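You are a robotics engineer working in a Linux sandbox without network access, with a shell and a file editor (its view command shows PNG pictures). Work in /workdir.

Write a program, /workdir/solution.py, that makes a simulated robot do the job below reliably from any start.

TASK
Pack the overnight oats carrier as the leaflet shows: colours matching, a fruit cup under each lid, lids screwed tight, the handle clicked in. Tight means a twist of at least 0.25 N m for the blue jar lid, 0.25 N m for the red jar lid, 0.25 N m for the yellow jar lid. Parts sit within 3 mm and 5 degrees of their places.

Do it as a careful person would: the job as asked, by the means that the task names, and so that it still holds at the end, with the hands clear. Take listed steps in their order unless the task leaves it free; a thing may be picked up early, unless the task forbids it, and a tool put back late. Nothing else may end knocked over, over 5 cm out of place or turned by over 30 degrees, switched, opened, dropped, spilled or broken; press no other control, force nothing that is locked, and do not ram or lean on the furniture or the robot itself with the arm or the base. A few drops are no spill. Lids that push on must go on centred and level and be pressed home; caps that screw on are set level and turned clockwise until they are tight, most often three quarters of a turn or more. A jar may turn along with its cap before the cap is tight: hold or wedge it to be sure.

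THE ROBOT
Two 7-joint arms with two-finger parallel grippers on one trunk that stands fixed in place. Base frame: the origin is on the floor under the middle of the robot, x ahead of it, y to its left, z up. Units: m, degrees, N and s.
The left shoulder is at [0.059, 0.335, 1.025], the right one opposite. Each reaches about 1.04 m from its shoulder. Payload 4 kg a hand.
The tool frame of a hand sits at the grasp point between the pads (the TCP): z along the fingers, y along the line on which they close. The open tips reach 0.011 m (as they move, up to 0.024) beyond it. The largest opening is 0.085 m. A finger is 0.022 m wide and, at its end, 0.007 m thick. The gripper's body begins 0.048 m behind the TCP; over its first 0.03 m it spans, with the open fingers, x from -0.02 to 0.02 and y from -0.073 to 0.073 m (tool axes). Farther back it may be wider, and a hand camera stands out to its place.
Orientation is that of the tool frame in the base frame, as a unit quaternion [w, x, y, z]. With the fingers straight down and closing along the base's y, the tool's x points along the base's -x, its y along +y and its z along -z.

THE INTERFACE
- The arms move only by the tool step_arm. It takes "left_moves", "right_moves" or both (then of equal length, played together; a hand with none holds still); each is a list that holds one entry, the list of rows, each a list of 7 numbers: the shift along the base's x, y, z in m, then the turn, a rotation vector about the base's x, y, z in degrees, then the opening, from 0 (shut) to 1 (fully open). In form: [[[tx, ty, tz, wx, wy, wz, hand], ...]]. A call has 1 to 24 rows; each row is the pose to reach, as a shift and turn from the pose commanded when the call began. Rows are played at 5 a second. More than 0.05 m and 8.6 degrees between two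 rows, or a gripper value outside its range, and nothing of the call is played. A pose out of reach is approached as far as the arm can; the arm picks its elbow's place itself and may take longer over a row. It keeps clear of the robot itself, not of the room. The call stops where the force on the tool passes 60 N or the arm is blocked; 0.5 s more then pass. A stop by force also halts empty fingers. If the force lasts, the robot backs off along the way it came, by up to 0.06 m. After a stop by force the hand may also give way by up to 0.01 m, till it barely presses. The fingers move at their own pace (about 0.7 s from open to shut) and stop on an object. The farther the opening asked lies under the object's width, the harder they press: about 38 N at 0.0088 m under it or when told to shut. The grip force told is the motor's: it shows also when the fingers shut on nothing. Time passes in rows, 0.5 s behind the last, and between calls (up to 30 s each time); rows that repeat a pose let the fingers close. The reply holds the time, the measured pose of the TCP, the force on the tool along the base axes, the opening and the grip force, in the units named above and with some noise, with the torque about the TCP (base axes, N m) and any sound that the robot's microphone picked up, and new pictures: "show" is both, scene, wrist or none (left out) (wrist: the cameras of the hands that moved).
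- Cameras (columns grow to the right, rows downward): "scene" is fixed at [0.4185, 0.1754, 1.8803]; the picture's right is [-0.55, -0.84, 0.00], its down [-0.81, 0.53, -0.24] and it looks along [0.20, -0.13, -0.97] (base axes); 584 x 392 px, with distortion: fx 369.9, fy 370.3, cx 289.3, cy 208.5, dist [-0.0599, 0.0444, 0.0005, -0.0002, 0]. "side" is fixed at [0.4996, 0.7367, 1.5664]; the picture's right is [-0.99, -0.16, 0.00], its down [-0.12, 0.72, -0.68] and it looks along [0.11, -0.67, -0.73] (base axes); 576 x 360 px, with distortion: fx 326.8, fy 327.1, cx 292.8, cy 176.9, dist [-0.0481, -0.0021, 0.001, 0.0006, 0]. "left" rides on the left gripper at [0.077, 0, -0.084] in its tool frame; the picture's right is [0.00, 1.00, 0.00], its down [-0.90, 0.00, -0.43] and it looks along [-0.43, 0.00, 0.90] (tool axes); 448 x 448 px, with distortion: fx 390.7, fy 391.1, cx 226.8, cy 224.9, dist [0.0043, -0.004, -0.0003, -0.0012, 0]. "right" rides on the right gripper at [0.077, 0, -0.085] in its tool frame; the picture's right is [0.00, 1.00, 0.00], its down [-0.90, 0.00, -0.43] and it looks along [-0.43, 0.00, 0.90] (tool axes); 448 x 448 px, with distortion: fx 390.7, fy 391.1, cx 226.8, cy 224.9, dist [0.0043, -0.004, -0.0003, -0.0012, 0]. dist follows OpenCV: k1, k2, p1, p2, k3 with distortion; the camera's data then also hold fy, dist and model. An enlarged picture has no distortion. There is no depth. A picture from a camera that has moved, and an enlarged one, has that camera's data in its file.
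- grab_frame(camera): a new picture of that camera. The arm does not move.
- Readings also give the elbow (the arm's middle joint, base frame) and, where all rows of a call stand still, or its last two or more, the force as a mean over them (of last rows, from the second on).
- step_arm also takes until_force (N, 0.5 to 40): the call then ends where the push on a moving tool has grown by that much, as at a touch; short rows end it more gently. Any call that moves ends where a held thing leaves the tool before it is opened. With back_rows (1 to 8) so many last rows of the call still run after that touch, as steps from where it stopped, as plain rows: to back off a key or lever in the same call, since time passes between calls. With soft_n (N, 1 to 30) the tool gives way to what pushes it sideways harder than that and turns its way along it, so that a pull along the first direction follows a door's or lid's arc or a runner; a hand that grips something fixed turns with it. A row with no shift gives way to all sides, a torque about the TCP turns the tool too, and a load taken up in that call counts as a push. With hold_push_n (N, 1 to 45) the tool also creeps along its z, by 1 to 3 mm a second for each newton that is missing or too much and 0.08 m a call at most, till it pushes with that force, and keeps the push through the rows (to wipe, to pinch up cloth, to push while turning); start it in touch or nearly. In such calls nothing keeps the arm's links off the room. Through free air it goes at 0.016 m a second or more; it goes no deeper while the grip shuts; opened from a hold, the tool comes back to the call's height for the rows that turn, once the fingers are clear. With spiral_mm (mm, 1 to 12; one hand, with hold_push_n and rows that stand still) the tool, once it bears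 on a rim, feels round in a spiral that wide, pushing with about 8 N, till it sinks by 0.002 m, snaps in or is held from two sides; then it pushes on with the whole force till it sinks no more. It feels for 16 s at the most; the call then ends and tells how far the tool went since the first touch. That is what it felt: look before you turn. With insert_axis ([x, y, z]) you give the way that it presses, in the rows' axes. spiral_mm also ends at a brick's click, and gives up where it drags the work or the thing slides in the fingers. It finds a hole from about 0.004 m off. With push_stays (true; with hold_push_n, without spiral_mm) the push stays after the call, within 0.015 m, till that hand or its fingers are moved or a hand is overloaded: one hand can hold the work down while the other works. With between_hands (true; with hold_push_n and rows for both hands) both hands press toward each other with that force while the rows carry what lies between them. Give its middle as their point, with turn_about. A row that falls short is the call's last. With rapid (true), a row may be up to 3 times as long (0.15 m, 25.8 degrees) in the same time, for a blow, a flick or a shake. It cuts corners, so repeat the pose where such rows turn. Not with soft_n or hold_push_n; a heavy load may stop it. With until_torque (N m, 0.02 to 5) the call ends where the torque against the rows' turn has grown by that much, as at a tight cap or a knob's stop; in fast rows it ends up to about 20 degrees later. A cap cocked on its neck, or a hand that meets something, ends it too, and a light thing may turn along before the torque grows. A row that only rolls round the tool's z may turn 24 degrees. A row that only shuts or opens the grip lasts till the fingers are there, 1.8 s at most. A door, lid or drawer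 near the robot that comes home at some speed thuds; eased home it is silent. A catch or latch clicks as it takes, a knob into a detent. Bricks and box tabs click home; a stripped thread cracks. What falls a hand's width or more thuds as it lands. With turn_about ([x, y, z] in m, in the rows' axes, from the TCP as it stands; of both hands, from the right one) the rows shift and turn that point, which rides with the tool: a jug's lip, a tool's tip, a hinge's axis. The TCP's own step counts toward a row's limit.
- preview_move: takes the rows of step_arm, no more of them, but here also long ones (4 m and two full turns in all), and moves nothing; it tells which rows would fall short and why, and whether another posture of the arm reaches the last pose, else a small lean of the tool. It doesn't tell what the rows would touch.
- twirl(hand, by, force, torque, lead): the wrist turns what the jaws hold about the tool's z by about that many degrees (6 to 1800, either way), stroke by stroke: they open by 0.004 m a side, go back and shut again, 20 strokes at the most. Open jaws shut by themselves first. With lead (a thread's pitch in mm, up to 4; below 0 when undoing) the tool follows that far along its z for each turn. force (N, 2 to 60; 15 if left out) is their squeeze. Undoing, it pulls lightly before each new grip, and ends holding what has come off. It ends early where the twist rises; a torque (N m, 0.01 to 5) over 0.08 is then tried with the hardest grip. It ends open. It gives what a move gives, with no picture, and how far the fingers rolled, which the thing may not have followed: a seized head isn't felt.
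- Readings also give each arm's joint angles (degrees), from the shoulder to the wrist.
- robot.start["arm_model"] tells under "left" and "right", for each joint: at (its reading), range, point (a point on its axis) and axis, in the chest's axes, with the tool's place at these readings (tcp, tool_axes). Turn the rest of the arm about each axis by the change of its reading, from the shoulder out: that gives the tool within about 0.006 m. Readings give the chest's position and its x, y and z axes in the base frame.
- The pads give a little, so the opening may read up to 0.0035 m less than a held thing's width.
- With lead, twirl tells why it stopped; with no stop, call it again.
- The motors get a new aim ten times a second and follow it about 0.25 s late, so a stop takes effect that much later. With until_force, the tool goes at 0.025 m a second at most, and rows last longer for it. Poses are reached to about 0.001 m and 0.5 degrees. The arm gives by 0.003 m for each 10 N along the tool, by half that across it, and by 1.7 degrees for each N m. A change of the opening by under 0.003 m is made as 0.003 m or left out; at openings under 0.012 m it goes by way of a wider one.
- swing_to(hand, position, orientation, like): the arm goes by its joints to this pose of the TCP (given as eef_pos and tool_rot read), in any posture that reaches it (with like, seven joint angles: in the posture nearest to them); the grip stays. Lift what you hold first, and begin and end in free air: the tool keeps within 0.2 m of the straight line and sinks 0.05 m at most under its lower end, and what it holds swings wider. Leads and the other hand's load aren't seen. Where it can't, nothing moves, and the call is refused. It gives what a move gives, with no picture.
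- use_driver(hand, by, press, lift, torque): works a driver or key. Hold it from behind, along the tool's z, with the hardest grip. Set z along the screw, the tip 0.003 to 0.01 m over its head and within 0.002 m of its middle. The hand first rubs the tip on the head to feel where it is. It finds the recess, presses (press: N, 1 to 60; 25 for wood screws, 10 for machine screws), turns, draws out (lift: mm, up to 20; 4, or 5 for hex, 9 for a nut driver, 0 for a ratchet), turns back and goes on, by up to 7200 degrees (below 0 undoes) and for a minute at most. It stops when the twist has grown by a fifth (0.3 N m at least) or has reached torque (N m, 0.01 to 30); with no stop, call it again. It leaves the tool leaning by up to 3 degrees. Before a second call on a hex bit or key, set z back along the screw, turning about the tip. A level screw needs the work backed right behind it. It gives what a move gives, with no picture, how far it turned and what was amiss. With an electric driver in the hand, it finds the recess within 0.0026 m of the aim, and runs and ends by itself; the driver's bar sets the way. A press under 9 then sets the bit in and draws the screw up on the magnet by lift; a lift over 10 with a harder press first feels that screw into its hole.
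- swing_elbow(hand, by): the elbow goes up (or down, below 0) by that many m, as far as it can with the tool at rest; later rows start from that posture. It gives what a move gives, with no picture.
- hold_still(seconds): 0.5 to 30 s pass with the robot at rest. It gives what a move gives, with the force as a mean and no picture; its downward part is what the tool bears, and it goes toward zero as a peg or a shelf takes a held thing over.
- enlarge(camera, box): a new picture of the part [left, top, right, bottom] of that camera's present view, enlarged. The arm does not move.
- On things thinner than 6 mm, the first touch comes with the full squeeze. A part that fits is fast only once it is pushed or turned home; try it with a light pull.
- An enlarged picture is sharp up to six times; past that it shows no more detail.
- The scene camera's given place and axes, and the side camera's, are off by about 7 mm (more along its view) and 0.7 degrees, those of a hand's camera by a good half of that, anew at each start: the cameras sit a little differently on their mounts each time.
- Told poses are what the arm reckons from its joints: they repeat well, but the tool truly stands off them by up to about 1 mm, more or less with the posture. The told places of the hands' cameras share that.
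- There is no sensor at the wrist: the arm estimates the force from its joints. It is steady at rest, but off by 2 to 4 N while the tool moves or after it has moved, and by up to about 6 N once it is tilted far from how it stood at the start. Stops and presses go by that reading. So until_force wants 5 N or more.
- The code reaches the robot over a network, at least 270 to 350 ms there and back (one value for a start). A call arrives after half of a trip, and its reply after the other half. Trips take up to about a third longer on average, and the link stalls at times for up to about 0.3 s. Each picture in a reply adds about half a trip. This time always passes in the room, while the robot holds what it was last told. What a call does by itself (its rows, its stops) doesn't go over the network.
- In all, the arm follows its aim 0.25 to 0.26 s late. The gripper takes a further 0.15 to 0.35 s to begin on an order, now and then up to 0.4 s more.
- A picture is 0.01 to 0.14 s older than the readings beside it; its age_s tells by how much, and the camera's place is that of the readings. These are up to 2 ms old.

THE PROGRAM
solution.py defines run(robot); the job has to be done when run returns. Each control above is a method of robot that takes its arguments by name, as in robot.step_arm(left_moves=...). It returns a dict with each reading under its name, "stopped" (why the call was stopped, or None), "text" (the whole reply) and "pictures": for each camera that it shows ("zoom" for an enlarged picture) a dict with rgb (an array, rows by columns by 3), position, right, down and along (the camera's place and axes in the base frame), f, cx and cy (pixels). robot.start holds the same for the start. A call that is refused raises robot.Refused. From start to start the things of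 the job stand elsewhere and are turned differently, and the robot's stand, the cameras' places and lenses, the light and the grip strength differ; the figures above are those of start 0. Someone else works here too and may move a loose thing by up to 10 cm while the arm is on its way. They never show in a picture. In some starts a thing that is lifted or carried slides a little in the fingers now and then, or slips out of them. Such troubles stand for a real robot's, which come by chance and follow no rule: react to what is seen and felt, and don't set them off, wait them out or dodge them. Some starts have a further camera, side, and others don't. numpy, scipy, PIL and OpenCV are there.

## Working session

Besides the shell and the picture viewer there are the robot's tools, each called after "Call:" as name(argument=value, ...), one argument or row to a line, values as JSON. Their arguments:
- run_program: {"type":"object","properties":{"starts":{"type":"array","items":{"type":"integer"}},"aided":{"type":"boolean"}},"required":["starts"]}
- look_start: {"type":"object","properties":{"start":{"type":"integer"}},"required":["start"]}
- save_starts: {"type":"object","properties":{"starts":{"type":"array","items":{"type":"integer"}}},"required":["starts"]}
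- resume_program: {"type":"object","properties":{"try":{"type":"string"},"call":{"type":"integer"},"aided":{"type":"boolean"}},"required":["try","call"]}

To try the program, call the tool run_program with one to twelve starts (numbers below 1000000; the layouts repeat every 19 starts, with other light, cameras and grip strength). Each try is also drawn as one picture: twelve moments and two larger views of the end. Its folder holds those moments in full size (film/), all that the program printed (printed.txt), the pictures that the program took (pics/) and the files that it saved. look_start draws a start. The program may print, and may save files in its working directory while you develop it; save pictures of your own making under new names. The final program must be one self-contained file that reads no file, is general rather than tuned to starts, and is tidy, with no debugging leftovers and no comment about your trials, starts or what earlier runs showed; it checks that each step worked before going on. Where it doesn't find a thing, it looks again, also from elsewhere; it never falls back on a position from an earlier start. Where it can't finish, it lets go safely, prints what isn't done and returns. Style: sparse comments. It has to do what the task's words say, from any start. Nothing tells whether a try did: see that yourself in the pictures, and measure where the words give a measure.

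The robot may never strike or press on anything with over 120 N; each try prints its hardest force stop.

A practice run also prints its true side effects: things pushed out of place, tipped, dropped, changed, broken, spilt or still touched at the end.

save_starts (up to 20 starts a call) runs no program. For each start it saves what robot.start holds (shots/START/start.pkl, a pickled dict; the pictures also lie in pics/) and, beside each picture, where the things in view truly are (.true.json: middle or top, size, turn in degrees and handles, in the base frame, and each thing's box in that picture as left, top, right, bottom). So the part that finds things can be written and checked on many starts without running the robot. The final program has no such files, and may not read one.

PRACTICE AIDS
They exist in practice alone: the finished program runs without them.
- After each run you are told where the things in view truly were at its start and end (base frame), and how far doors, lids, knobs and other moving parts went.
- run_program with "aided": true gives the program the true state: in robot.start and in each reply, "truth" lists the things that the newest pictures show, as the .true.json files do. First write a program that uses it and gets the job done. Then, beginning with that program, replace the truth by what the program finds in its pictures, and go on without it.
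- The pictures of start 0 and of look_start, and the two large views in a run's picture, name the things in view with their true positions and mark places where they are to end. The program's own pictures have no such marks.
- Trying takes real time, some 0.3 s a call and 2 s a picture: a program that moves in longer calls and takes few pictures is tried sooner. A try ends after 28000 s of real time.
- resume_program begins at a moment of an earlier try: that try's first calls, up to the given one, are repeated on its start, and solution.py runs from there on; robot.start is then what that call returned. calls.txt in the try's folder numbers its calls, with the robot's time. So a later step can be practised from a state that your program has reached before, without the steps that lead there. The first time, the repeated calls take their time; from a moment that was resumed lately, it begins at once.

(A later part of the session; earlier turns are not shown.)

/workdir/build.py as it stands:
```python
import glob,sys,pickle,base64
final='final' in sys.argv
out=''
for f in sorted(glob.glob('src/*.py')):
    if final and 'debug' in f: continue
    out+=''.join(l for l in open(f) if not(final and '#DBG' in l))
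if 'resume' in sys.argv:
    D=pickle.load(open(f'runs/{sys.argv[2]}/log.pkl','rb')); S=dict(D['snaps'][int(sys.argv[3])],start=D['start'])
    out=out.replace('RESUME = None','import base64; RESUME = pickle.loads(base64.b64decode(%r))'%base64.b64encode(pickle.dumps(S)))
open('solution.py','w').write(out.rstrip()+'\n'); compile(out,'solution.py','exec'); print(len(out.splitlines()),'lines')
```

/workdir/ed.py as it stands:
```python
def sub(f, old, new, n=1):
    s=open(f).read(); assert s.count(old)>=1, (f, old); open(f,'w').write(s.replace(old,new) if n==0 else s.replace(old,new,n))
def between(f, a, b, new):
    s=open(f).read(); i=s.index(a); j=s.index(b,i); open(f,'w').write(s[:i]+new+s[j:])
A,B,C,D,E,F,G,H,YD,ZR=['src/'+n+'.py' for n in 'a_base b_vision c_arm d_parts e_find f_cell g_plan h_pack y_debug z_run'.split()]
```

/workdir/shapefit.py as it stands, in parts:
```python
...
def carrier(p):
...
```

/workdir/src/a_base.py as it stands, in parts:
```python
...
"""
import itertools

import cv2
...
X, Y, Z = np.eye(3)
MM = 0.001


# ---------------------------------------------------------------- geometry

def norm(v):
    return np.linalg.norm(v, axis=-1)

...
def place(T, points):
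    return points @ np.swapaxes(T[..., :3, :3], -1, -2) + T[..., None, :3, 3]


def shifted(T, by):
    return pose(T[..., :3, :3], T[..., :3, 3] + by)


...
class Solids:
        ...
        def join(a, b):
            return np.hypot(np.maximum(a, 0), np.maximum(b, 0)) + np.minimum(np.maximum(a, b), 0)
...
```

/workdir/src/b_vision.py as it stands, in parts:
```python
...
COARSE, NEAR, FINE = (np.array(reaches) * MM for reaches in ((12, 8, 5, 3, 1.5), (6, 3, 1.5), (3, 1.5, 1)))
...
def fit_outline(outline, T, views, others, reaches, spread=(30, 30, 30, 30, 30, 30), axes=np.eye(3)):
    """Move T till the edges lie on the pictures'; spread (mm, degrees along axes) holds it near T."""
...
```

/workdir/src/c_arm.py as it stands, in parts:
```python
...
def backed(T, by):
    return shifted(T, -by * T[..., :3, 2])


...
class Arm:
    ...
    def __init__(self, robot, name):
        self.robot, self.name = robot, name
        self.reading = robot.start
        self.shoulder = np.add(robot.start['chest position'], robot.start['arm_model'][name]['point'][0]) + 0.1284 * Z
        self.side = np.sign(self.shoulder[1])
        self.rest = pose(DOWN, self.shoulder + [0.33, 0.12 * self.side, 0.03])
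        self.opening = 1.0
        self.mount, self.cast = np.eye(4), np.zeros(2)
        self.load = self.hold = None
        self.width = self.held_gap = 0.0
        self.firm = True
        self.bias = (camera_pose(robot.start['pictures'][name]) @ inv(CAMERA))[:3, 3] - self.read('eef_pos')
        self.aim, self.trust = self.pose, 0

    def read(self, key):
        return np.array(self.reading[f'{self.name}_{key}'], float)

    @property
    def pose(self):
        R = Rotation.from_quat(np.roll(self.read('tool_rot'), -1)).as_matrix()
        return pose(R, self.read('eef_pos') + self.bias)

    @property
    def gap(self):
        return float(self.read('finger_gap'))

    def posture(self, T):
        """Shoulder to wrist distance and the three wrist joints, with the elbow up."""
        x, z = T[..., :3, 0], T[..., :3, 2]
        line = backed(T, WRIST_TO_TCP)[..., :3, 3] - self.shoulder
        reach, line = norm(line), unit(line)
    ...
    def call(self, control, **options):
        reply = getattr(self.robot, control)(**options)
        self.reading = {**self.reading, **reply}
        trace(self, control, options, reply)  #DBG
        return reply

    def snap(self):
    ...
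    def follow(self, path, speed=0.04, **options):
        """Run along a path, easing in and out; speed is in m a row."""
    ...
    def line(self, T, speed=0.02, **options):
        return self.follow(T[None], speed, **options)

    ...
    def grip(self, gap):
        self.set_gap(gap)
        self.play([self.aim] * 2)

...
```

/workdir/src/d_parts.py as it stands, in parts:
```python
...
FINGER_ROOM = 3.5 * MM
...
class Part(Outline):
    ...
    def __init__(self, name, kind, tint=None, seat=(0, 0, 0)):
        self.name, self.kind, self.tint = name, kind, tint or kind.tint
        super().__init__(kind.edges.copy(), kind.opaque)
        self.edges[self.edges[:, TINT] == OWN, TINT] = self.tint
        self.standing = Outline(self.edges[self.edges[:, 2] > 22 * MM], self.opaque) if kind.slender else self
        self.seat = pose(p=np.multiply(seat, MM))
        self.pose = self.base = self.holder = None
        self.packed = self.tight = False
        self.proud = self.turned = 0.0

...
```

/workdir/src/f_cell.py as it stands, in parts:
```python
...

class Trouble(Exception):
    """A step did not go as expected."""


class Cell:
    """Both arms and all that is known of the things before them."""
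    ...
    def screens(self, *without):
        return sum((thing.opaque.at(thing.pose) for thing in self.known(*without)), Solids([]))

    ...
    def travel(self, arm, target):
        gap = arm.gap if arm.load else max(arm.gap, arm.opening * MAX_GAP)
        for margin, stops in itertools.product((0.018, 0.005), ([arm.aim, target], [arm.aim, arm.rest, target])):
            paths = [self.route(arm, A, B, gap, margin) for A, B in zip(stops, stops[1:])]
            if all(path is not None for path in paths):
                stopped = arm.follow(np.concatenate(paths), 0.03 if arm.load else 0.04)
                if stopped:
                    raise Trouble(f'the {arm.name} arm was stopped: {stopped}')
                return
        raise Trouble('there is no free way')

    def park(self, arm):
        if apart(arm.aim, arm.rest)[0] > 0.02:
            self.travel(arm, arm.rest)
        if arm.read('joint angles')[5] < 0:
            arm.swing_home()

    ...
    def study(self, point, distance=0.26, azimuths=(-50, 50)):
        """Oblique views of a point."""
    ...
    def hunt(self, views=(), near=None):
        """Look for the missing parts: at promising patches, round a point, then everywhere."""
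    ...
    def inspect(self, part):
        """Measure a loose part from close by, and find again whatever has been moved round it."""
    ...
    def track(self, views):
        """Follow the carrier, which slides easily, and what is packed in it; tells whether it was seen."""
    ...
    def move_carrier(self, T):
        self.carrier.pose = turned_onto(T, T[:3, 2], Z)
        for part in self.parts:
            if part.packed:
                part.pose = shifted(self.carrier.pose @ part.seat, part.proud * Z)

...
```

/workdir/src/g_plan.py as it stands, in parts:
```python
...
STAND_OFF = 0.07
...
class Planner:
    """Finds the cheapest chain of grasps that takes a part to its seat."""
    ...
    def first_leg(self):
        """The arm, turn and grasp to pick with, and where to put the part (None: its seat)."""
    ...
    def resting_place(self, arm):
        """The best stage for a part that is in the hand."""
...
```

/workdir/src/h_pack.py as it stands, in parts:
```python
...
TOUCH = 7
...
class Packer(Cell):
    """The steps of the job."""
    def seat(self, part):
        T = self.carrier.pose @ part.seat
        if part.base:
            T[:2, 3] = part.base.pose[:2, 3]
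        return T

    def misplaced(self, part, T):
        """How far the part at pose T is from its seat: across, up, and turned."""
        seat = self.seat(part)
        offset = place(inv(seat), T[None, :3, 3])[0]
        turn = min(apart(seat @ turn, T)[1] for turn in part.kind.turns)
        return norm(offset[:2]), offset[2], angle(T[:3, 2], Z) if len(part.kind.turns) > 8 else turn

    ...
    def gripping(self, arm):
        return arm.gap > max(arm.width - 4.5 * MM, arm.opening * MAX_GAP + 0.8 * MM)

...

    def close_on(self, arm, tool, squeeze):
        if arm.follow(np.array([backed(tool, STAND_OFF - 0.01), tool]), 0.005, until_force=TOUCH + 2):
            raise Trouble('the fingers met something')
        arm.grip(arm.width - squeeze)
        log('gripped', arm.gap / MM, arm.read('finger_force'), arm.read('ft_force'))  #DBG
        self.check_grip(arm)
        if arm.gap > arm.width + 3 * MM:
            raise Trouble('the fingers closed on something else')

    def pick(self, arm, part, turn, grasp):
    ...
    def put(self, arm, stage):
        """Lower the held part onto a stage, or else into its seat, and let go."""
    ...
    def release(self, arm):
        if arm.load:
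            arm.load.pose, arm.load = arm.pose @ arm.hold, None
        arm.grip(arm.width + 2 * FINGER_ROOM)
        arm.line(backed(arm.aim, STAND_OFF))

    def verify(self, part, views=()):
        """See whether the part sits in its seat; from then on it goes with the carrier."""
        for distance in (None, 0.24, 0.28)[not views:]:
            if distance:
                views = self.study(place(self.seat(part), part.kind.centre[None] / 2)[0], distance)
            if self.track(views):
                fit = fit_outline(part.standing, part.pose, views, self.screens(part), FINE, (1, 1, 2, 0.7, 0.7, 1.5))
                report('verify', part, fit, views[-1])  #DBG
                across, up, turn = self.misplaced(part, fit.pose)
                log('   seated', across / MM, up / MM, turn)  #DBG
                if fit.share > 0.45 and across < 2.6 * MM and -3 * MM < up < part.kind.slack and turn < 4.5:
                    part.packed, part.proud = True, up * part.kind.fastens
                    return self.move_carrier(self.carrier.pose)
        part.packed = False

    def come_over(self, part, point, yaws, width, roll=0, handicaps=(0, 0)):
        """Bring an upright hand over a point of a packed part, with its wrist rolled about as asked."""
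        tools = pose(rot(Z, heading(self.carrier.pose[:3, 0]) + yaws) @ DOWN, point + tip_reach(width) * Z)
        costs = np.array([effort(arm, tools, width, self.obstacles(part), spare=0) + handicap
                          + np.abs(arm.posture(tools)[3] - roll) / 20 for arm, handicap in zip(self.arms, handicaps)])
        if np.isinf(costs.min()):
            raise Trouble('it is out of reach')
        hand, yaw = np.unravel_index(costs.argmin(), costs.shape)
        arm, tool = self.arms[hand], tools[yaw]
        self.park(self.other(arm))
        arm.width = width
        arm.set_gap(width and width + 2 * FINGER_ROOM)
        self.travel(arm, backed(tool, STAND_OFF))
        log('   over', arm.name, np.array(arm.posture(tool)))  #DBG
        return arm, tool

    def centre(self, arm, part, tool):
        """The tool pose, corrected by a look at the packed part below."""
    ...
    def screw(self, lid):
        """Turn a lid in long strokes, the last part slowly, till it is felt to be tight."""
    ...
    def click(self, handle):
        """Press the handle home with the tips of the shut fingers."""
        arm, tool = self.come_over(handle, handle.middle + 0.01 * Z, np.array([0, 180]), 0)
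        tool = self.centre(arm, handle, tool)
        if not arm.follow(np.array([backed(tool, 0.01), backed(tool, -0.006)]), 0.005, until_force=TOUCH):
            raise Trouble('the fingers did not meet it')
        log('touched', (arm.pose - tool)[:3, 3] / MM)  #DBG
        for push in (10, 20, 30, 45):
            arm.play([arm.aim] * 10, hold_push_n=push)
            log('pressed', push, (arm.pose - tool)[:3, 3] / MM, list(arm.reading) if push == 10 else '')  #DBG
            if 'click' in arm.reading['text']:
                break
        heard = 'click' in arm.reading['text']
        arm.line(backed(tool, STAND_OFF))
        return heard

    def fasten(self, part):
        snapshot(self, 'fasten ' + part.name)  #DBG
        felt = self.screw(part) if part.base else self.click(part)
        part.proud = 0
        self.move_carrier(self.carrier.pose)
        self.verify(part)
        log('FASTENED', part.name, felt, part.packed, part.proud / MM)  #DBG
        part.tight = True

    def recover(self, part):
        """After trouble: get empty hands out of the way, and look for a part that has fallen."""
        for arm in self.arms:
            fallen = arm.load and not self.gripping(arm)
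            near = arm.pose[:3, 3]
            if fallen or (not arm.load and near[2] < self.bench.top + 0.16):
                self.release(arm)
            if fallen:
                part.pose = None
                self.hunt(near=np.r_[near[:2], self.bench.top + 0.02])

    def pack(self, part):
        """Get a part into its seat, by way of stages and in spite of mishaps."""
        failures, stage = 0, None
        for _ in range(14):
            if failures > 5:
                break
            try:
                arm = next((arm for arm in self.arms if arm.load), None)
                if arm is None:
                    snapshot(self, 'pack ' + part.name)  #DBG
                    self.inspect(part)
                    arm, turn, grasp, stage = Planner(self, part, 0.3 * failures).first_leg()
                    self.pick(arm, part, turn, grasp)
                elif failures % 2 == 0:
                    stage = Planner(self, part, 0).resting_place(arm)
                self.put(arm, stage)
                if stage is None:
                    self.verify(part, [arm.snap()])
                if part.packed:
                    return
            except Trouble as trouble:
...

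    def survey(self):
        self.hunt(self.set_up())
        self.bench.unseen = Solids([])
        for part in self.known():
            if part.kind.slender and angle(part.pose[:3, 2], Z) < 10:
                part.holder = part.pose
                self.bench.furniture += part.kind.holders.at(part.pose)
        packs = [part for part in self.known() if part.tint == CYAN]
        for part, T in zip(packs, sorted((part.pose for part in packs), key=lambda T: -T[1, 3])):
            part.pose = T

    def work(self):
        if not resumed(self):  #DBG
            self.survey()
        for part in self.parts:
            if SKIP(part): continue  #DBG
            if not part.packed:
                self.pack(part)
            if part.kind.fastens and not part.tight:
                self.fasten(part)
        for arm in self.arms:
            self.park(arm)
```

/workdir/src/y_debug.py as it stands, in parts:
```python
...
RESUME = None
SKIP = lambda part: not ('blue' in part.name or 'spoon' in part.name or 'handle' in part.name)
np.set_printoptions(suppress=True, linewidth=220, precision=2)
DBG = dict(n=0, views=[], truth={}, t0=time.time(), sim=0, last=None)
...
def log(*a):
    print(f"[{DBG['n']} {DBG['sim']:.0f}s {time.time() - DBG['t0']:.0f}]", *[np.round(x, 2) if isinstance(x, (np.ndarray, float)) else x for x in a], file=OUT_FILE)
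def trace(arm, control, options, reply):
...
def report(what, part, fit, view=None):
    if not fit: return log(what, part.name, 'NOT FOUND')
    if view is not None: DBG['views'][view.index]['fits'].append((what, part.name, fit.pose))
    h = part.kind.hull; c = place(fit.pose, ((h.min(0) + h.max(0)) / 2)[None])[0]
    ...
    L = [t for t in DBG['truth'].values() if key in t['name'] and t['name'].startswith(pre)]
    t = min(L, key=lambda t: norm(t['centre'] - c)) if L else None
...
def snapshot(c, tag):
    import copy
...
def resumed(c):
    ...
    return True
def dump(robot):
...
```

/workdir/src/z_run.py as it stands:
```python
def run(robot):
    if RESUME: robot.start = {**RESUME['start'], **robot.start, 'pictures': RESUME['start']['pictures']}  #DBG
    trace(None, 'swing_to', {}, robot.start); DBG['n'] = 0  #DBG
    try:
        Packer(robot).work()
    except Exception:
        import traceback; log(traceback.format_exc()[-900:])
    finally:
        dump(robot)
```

```bash
cd /workdir && cat > /tmp/e.py <<'EOF'
from ed import *
between(H, "    def verify(self, part, views=()):", "    def come_over(", '''    def accept(self, part, T):
        """Count the part as packed if pose T is in its seat; from then on it goes with the carrier."""
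        across, up, turn = self.misplaced(part, T)
        log('   seated', across / MM, up / MM, turn)  #DBG
        part.packed = across < 2.6 * MM and -3 * MM < up < part.kind.slack and turn < 4.5
        if part.packed:
            part.proud = up * part.kind.fastens
            self.move_carrier(self.carrier.pose)
        return part.packed

    def verify(self, part, views=()):
        """Look whether the part sits in its seat, from further sides if need be."""
        for distance in (None, 0.24, 0.28)[not views:]:
            if distance:
                views = self.study(place(self.seat(part), part.kind.centre[None] / 2)[0], distance)
            if self.track(views):
                fit = fit_outline(part.standing, part.pose, views, self.screens(part), FINE, (1, 1, 2, 0.7, 0.7, 1.5))
                report('verify', part, fit, views[-1])  #DBG
                if fit.share > 0.45 and self.accept(part, fit.pose):
                    return
        part.packed = False
        raise Trouble('it is not seen in its seat')

''')
between(H, "    def fasten(self, part):", "    def survey(self):", '''    def fasten(self, part):
        snapshot(self, 'fasten ' + part.name)  #DBG
        felt = self.screw(part) if part.base else self.click(part)
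        part.proud = 0
        self.move_carrier(self.carrier.pose)
        self.verify(part)
        log('FASTENED', part.name, felt, part.packed, part.proud / MM)  #DBG
        part.tight = felt and part.proud < 2.5 * MM
        if not part.tight:
            raise Trouble('it is not fast yet')

    def recover(self, part):
        """After trouble: get empty hands out of the way, and look for a part that has fallen."""
        for arm in self.arms:
            fallen = arm.load and not self.gripping(arm)
            near = arm.pose[:3, 3]
            if fallen or (not arm.load and arm.width is not None):
                self.release(arm)
            if fallen:
                part.pose = None
                self.hunt(near=np.r_[near[:2], self.bench.top + 0.02])

    def advance(self, part, failures):
        """Take a part one leg further: to a stage, or into its seat."""
        arm = next((arm for arm in self.arms if arm.load), None)
        if arm is None:
            snapshot(self, 'pack ' + part.name)  #DBG
            self.inspect(part)
            if self.accept(part, part.pose):
                return
            arm, turn, grasp, part.stage = Planner(self, part, 0.3 * failures).first_leg()
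            self.pick(arm, part, turn, grasp)
        elif failures % 2 == 0:
            part.stage = Planner(self, part, 0).resting_place(arm)
        self.put(arm, part.stage)
        if part.stage is None:
            self.verify(part, [arm.snap()])

    def pack(self, part):
        """Get a part seated and fastened, in spite of mishaps."""
        failures = 0
        for _ in range(20):
            if part.done or failures > 8:
                break
            try:
                if part.packed:
                    self.fasten(part)
                else:
                    self.advance(part, failures)
            except Trouble as trouble:
                print(f'{part.name}: {trouble}')
                log('TROUBLE', part.name, str(trouble)[:150])  #DBG
                failures += 1
                self.recover(part)
        if not part.done:
            raise Trouble(f'the {part.name} could not be packed')

''')
s=open(H).read(); i=s.index("    def work(self):")
open(H,'w').write(s[:i]+'''    def work(self):
        if not resumed(self):  #DBG
            self.survey()
        for part in self.parts:
            if SKIP(part): continue  #DBG
            self.pack(part)

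    def withdraw(self, arm):
        """Set down whatever the hand holds, and take it out of the way."""
        if arm.load:
            try:
                self.put(arm, Planner(self, arm.load, 0).resting_place(arm))
            except Trouble:
                arm.line(shifted(arm.aim, (self.bench.table - arm.aim[2, 3]) * Z), 0.005, until_force=TOUCH)
        if arm.width is not None:
            self.release(arm)
        self.park(arm)
''')
sub(H, '''        arm.grip(arm.width + 2 * FINGER_ROOM)
        arm.line(backed(arm.aim, STAND_OFF))
''', '''        arm.grip(arm.width + 2 * FINGER_ROOM)
        arm.line(backed(arm.aim, STAND_OFF))
        arm.engaged = False
''')
sub(H, "(not arm.load and arm.width is not None)", "(arm.engaged and not arm.load)")
sub(H, "        if arm.width is not None:\n", "        if arm.engaged:\n")
sub(H, '''    def close_on(self, arm, tool, squeeze):
''', '''    def close_on(self, arm, tool, squeeze):
        arm.engaged = True
''')
sub(H, '''        tool = self.centre(arm, handle, tool)
''', '''        tool, arm.engaged = self.centre(arm, handle, tool), True
''')
sub(H, '''        arm.line(backed(tool, STAND_OFF))
        return heard''', '''        arm.line(backed(tool, STAND_OFF))
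        arm.engaged = False
        return heard''')
sub(C, "        self.firm = True\n", "        self.firm, self.engaged = True, False\n")
sub(C, '''        reply = getattr(self.robot, control)(**options)
''', '''        try:
            reply = getattr(self.robot, control)(**options)
        except self.robot.Refused as refusal:
            raise Trouble(f'{control} was refused: {refusal}') from None
''')
sub(F, '''class Trouble(Exception):
    """A step did not go as expected."""


''', '')
sub(A, '''MM = 0.001

''', '''MM = 0.001


class Trouble(Exception):
    """A step did not go as expected."""

''')
sub(D, "self.pose = self.base = self.holder = None", "self.pose = self.base = self.holder = self.stage = None")
sub(D, '''    @property
    def middle(self):''', '''    @property
    def done(self):
        return self.packed and (self.tight or not self.kind.fastens)

    @property
    def middle(self):''')
sub(F, '''                stopped = arm.follow(np.concatenate(paths), 0.03 if arm.load else 0.04)
                if stopped:
''', '''                stopped = arm.follow(np.concatenate(paths), 0.03 if arm.load else 0.04)
                if stopped:
                    arm.engaged = True
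''')
open(ZR,'w').write('''

def run(robot):
    if RESUME: robot.start = {**RESUME['start'], **robot.start, 'pictures': RESUME['start']['pictures']}  #DBG
    trace(None, 'swing_to', {}, robot.start); DBG['n'] = 0  #DBG
    import atexit, traceback; DBG['robot'] = robot  #DBG
    packer = Packer(robot)
    for step in (packer.work, *(functools.partial(packer.withdraw, arm) for arm in packer.arms)):
        try:
            step()
        except Trouble as trouble:
            print(f'Stopped: {trouble}')
            log('STOPPED', trouble)  #DBG
        except Exception: log(traceback.format_exc()[-900:])  #DBG
    dump(robot)  #DBG
    undone = [part.name for part in packer.parts if not part.done]
    print('Not done: ' + ', '.join(undone) if undone else 'The carrier is packed.')
''')
sub(A, "import itertools\n", "import functools\nimport itertools\n")
sub(YD, "SKIP = lambda part: not ('blue' in part.name or 'spoon' in part.name or 'handle' in part.name)", "SKIP = lambda part: not ('spoon' in part.name or 'handle' in part.name)")
EOF
python3 /tmp/e.py 2>&1 || PYTHONPATH=. python3 /tmp/e.py; python3 build.py
```

```text
1727 lines
```

```bash
cd /workdir && cat > /tmp/e.py <<'EOF'
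from ed import *
sub(H, '''        failures = 0
        for _ in range(20):
            if part.done or failures > 8:
                break
            try:
                if part.packed:
''', '''        failures, troubled = 0, False
        for _ in range(20):
            if part.done or failures > 8:
                break
            try:
                if troubled:
                    self.recover(part)
                troubled = False
                if part.packed:
''')
sub(H, '''                failures += 1
                self.recover(part)
''', '''                failures, troubled = failures + 1, True
''')
sub(H, '''        arm.grip(arm.width + 2 * FINGER_ROOM)
        arm.line(backed(arm.aim, STAND_OFF))
''', '''        arm.grip(max(arm.width + 2 * FINGER_ROOM, arm.gap))
        arm.line(backed(arm.aim, STAND_OFF))
''')
EOF
PYTHONPATH=. python3 /tmp/e.py; python3 build.py; grep -c "def accept" solution.py; ls /tmp/ed.py
```

```text
1729 lines
1
ls: cannot access '/tmp/ed.py': No such file or directory
```

Call:
run_program(
  starts=[12,3,13,9,0],
  aided=true,
)

```text
start 12: the program ran to its end; ended at 472 s after 241 calls; force stops 0; side effects: none; picture: runs/016_start12/film.png
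truly, at the start (base frame, m): blue oats jar middle [0.815, 0.382, 0.789], turned -148.0 degrees; blueberry cup middle [0.698, 0.214, 0.767], turned -70.0 degrees; blue picnic spoon middle [0.715, -0.25, 0.806], turned -90.0 degrees; red oats jar middle [0.637, 0.412, 0.789], turned -125.0 degrees; raspberry cup middle [0.694, 0.294, 0.767], turned -2.0 degrees; red picnic spoon middle [0.715, -0.305, 0.806], turned -90.0 degrees; yellow oats jar middle [0.625, 0.2, 0.789], turned -90.0 degrees; banana cup middle [0.71, 0.36, 0.767], turned -90.0 degrees; yellow picnic spoon middle [0.715, -0.195, 0.806], turned -90.0 degrees; ice pack middle [0.658, -0.399, 0.783], turned -130.0 degrees; ice pack middle [0.814, 0.229, 0.783], turned -32.0 degrees; blue jar lid middle [0.584, -0.344, 0.768], turned 6.0 degrees; red jar lid middle [0.608, -0.206, 0.768], turned 131.0 degrees; yellow jar lid middle [0.773, -0.317, 0.768], turned 92.0 degrees; carry handle middle [0.8, 0.0, 0.826], turned -90.0 degrees; jar carrier middle [0.661, 0.0, 0.771], turned -90.0 degrees
truly, at the end (base frame, m): blue oats jar middle [0.815, 0.382, 0.789], turned -149.0 degrees; blueberry cup middle [0.698, 0.214, 0.767], turned -70.0 degrees; blue picnic spoon middle [0.687, 0.07, 0.812], turned -86.0 degrees; red oats jar middle [0.637, 0.412, 0.789], turned -125.0 degrees; raspberry cup middle [0.694, 0.294, 0.767], turned -2.0 degrees; red picnic spoon middle [0.685, -0.008, 0.812], turned -118.0 degrees; yellow oats jar middle [0.625, 0.2, 0.789], turned -90.0 degrees; banana cup middle [0.71, 0.36, 0.767], turned -90.0 degrees; yellow picnic spoon middle [0.684, -0.085, 0.812], turned -84.0 degrees; ice pack middle [0.658, -0.399, 0.783], turned -130.0 degrees; ice pack middle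 [0.814, 0.229, 0.783], turned -32.0 degrees; blue jar lid middle [0.584, -0.344, 0.768], turned 6.0 degrees; red jar lid middle [0.608, -0.206, 0.768], turned 131.0 degrees; yellow jar lid middle [0.773, -0.317, 0.768], turned 92.0 degrees; carry handle middle [0.662, -0.006, 0.834], turned -91.0 degrees
red spoon: it could not be lined up
yellow spoon: it could not be lined up
handle: it is out of reach
handle: it is out of reach
handle: it is out of reach
handle: it is out of reach
handle: it is out of reach
handle: it is out of reach
handle: it is out of reach
handle: it is out of reach
handle: it is out of reach
Stopped: the handle could not be packed
Not done: blue jar, red jar, yellow jar, blue cup, red cup, yellow cup, blue lid, red lid, yellow lid, left ice pack, right ice pack, handle

start 3: the program ran to its end; ended at 740 s after 313 calls; force stops 0; side effects: none; picture: runs/016_start3/film.png
truly, at the start (base frame, m): blue oats jar middle [0.625, 0.39, 0.789], turned -90.0 degrees; blueberry cup middle [0.812, 0.464, 0.767], turned -88.0 degrees; blue picnic spoon middle [0.715, -0.15, 0.806], turned -90.0 degrees; red oats jar middle [0.586, 0.505, 0.789], turned 118.0 degrees; raspberry cup middle [0.71, 0.38, 0.767], turned -90.0 degrees; red picnic spoon middle [0.715, -0.205, 0.806], turned -90.0 degrees; yellow oats jar middle [0.641, 0.316, 0.789], turned -69.0 degrees; banana cup middle [0.722, 0.469, 0.767], turned -63.0 degrees; yellow picnic spoon middle [0.715, -0.095, 0.806], turned -90.0 degrees; ice pack middle [0.759, -0.38, 0.749], turned 14.0 degrees; ice pack middle [0.786, 0.284, 0.783], turned 118.0 degrees; blue jar lid middle [0.606, -0.298, 0.768], turned -111.0 degrees; red jar lid middle [0.635,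 -0.143, 0.768], turned -25.0 degrees; yellow jar lid middle [0.807, -0.161, 0.768], turned 46.0 degrees; carry handle middle [0.8, 0.1, 0.826], turned -90.0 degrees; jar carrier middle [0.661, 0.1, 0.771], turned -90.0 degrees
truly, at the end (base frame, m): blue oats jar middle [0.626, 0.389, 0.789], turned -90.0 degrees; blueberry cup middle [0.813, 0.464, 0.767], turned -88.0 degrees; blue picnic spoon middle [0.693, 0.162, 0.812], turned -88.0 degrees; red oats jar middle [0.587, 0.504, 0.789], turned 118.0 degrees; raspberry cup middle [0.711, 0.38, 0.767], turned -90.0 degrees; red picnic spoon middle [0.691, 0.084, 0.812], turned -92.0 degrees; yellow oats jar middle [0.642, 0.315, 0.789], turned -69.0 degrees; banana cup middle [0.723, 0.469, 0.767], turned -63.0 degrees; yellow picnic spoon middle [0.688, 0.006, 0.812], turned -93.0 degrees; ice pack middle [0.759, -0.38, 0.749], turned 14.0 degrees; ice pack middle [0.787, 0.284, 0.783], turned 118.0 degrees; blue jar lid middle [0.607, -0.299, 0.768], turned -111.0 degrees; red jar lid middle [0.636, -0.144, 0.768], turned -25.0 degrees; yellow jar lid middle [0.808, -0.161, 0.768], turned 46.0 degrees; carry handle middle [0.667, 0.084, 0.833], turned -92.0 degrees
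red spoon: it does not go in
handle: it is not fast yet
handle: it is not fast yet
handle: it is not fast yet
handle: it is not fast yet
handle: it is not fast yet
handle: it is not fast yet
handle: it is not fast yet
handle: it is not fast yet
handle: it is not fast yet
Stopped: the handle could not be packed
Not done: blue jar, red jar, yellow jar, blue cup, red cup, yellow cup, blue lid, red lid, yellow lid, left ice pack, right ice pack, handle

start 13: the program ran to its end; ended at 458 s after 224 calls; force stops 0; side effects: none; picture: runs/016_start13/film.png
truly, at the start (base frame, m): blue oats jar middle [0.632, 0.379, 0.789], turned -7.0 degrees; blueberry cup middle [0.801, 0.233, 0.767], turned -54.0 degrees; blue picnic spoon middle [0.715, -0.2, 0.806], turned -90.0 degrees; red oats jar middle [0.609, 0.46, 0.789], turned -85.0 degrees; raspberry cup middle [0.727, 0.322, 0.767], turned -160.0 degrees; red picnic spoon middle [0.715, -0.255, 0.806], turned -90.0 degrees; yellow oats jar middle [0.642, 0.239, 0.789], turned -20.0 degrees; banana cup middle [0.713, 0.4, 0.767], turned 73.0 degrees; yellow picnic spoon middle [0.715, -0.145, 0.806], turned -90.0 degrees; ice pack middle [0.699, -0.397, 0.769], turned -177.0 degrees; ice pack middle [0.813, 0.412, 0.783], turned -54.0 degrees; blue jar lid middle [0.775, -0.326, 0.768], turned 0.0 degrees; red jar lid middle [0.627, -0.216, 0.768], turned -120.0 degrees; yellow jar lid middle [0.784, -0.221, 0.768], turned 4.0 degrees; carry handle middle [0.8, 0.05, 0.826], turned -90.0 degrees; jar carrier middle [0.661, 0.05, 0.771], turned -90.0 degrees
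truly, at the end (base frame, m): blue oats jar middle [0.632, 0.379, 0.789], turned -7.0 degrees; blueberry cup middle [0.801, 0.233, 0.767], turned -54.0 degrees; blue picnic spoon middle [0.684, 0.129, 0.812], turned -86.0 degrees; red oats jar middle [0.609, 0.46, 0.789], turned -85.0 degrees; raspberry cup middle [0.727, 0.322, 0.767], turned -160.0 degrees; red picnic spoon middle [0.684, 0.051, 0.812], turned -82.0 degrees; yellow oats jar middle [0.642, 0.239, 0.789], turned -20.0 degrees; banana cup middle [0.713, 0.4, 0.767], turned 73.0 degrees; yellow picnic spoon middle [0.684, -0.028, 0.812], turned -90.0 degrees; ice pack middle [0.699, -0.397, 0.769], turned -177.0 degrees; ice pack middle [0.813, 0.412, 0.783], turned -54.0 degrees; blue jar lid middle [0.775, -0.326, 0.768], turned 0.0 degrees; red jar lid middle [0.627, -0.216, 0.768], turned -120.0 degrees; yellow jar lid middle [0.784, -0.221, 0.768], turned 5.0 degrees; carry handle middle [0.8, 0.05, 0.826], turned -90.0 degrees
handle: it has slid in the fingers
handle: it has slid in the fingers
handle: it has slid in the fingers
handle: it has slid in the fingers
handle: it has slid in the fingers
handle: it has slid in the fingers
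handle: it has slid in the fingers
handle: it has slid in the fingers
handle: it has slid in the fingers
Stopped: the handle could not be packed
Not done: blue jar, red jar, yellow jar, blue cup, red cup, yellow cup, blue lid, red lid, yellow lid, left ice pack, right ice pack, handle

start 9: the program ran to its end; ended at 469 s after 208 calls; force stops 0; side effects: none; picture: runs/016_start9/film.png
truly, at the start (base frame, m): blue oats jar middle [0.784, 0.437, 0.765], turned -28.0 degrees; blueberry cup middle [0.807, 0.133, 0.767], turned 131.0 degrees; blue picnic spoon middle [0.715, -0.3, 0.806], turned -90.0 degrees; red oats jar middle [0.518, 0.287, 0.765], turned -5.0 degrees; raspberry cup middle [0.665, 0.22, 0.767], turned -138.0 degrees; red picnic spoon middle [0.715, -0.355, 0.806], turned -90.0 degrees; yellow oats jar middle [0.51, 0.149, 0.765], turned -90.0 degrees; banana cup middle [0.71, 0.31, 0.767], turned -90.0 degrees; yellow picnic spoon middle [0.715, -0.245, 0.806], turned -90.0 degrees; ice pack middle [0.652, -0.445, 0.783], turned 92.0 degrees; ice pack middle [0.757, 0.244, 0.783], turned -177.0 degrees; blue jar lid middle [0.583, -0.455, 0.768], turned -54.0 degrees; red jar lid middle [0.641, -0.365, 0.768], turned -83.0 degrees; yellow jar lid middle [0.788, -0.334, 0.768], turned -51.0 degrees; carry handle middle [0.8, -0.05, 0.826], turned -90.0 degrees; jar carrier middle [0.661, -0.05, 0.771], turned -90.0 degrees
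truly, at the end (base frame, m): blue oats jar middle [0.784, 0.437, 0.765], turned -28.0 degrees; blueberry cup middle [0.807, 0.133, 0.767], turned 131.0 degrees; blue picnic spoon middle [0.673, -0.277, 0.76], turned -94.0 degrees; red oats jar middle [0.518, 0.287, 0.765], turned -5.0 degrees; raspberry cup middle [0.665, 0.22, 0.767], turned -138.0 degrees; red picnic spoon middle [0.715, -0.355, 0.806], turned -90.0 degrees; yellow oats jar middle [0.51, 0.149, 0.765], turned -90.0 degrees; banana cup middle [0.71, 0.31, 0.767], turned -90.0 degrees; yellow picnic spoon middle [0.715, -0.245, 0.806], turned -90.0 degrees; ice pack middle [0.652, -0.445, 0.783], turned 92.0 degrees; ice pack middle [0.757, 0.244, 0.783], turned -177.0 degrees; blue jar lid middle [0.583, -0.455, 0.768], turned -54.0 degrees; red jar lid middle [0.641, -0.365, 0.768], turned -83.0 degrees; yellow jar lid middle [0.788, -0.334, 0.768], turned -51.0 degrees; carry handle middle [0.8, -0.05, 0.826], turned -90.0 degrees; jar carrier middle [0.664, -0.073, 0.771], turned -93.0 degrees
blue spoon: it does not go in
blue spoon: it does not go in
blue spoon: the other hand cannot see it
blue spoon: the other hand cannot see it
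blue spoon: the other hand cannot see it
blue spoon: the other hand cannot see it
blue spoon: the other hand cannot see it
blue spoon: the other hand cannot see it
blue spoon: the other hand cannot see it
Stopped: the blue spoon could not be packed
Not done: blue jar, red jar, yellow jar, blue cup, red cup, yellow cup, blue lid, red lid, yellow lid, left ice pack, right ice pack, blue spoon, red spoon, yellow spoon, handle

start 0: the program ran to its end; ended at 234 s after 110 calls; force stops 0; side effects: none; picture: runs/016_start0/film.png
truly, at the start (base frame, m): blue oats jar middle [0.807, 0.309, 0.789], turned 173.0 degrees; blueberry cup middle [0.811, 0.194, 0.767], turned -117.0 degrees; blue picnic spoon middle [0.715, -0.3, 0.806], turned -90.0 degrees; red oats jar middle [0.69, 0.454, 0.765], turned -105.0 degrees; raspberry cup middle [0.71, 0.23, 0.767], turned -90.0 degrees; red picnic spoon middle [0.715, -0.355, 0.806], turned -90.0 degrees; yellow oats jar middle [0.506, 0.115, 0.765], turned -170.0 degrees; banana cup middle [0.71, 0.31, 0.767], turned -90.0 degrees; yellow picnic spoon middle [0.715, -0.245, 0.806], turned -90.0 degrees; ice pack middle [0.773, -0.372, 0.783], turned -93.0 degrees; ice pack middle [0.619, 0.32, 0.783], turned 10.0 degrees; blue jar lid middle [0.763, -0.477, 0.768], turned -92.0 degrees; red jar lid middle [0.568, -0.317, 0.764], turned 73.0 degrees; yellow jar lid middle [0.671, -0.436, 0.768], turned 120.0 degrees; carry handle middle [0.8, -0.05, 0.826], turned -90.0 degrees; jar carrier middle [0.661, -0.05, 0.771], turned -90.0 degrees
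truly, at the end (base frame, m): blue oats jar middle [0.807, 0.309, 0.789], turned 173.0 degrees; blueberry cup middle [0.811, 0.194, 0.767], turned -117.0 degrees; blue picnic spoon middle [0.715, -0.3, 0.806], turned 132.0 degrees; red oats jar middle [0.69, 0.454, 0.765], turned -105.0 degrees; raspberry cup middle [0.71, 0.23, 0.767], turned -90.0 degrees; red picnic spoon middle [0.715, -0.355, 0.806], turned -90.0 degrees; yellow oats jar middle [0.506, 0.115, 0.765], turned -170.0 degrees; banana cup middle [0.71, 0.31, 0.767], turned -90.0 degrees; yellow picnic spoon middle [0.715, -0.245, 0.806], turned -90.0 degrees; ice pack middle [0.773, -0.372, 0.783], turned -92.0 degrees; ice pack middle [0.619, 0.32, 0.783], turned 10.0 degrees; blue jar lid middle [0.763, -0.477, 0.768], turned -92.0 degrees; red jar lid middle [0.567, -0.317, 0.764], turned 73.0 degrees; yellow jar lid middle [0.671, -0.436, 0.768], turned 120.0 degrees; carry handle middle [0.8, -0.05, 0.826], turned -90.0 degrees
blue spoon: the other hand cannot see it
blue spoon: the other hand cannot see it
blue spoon: the other hand cannot see it
blue spoon: the other hand cannot see it
blue spoon: the other hand cannot see it
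blue spoon: the other hand cannot see it
blue spoon: the other hand cannot see it
blue spoon: the other hand cannot see it
blue spoon: the other hand cannot see it
Stopped: the blue spoon could not be packed
Not done: blue jar, red jar, yellow jar, blue cup, red cup, yellow cup, blue lid, red lid, yellow lid, left ice pack, right ice pack, blue spoon, red spoon, yellow spoon, handle
```

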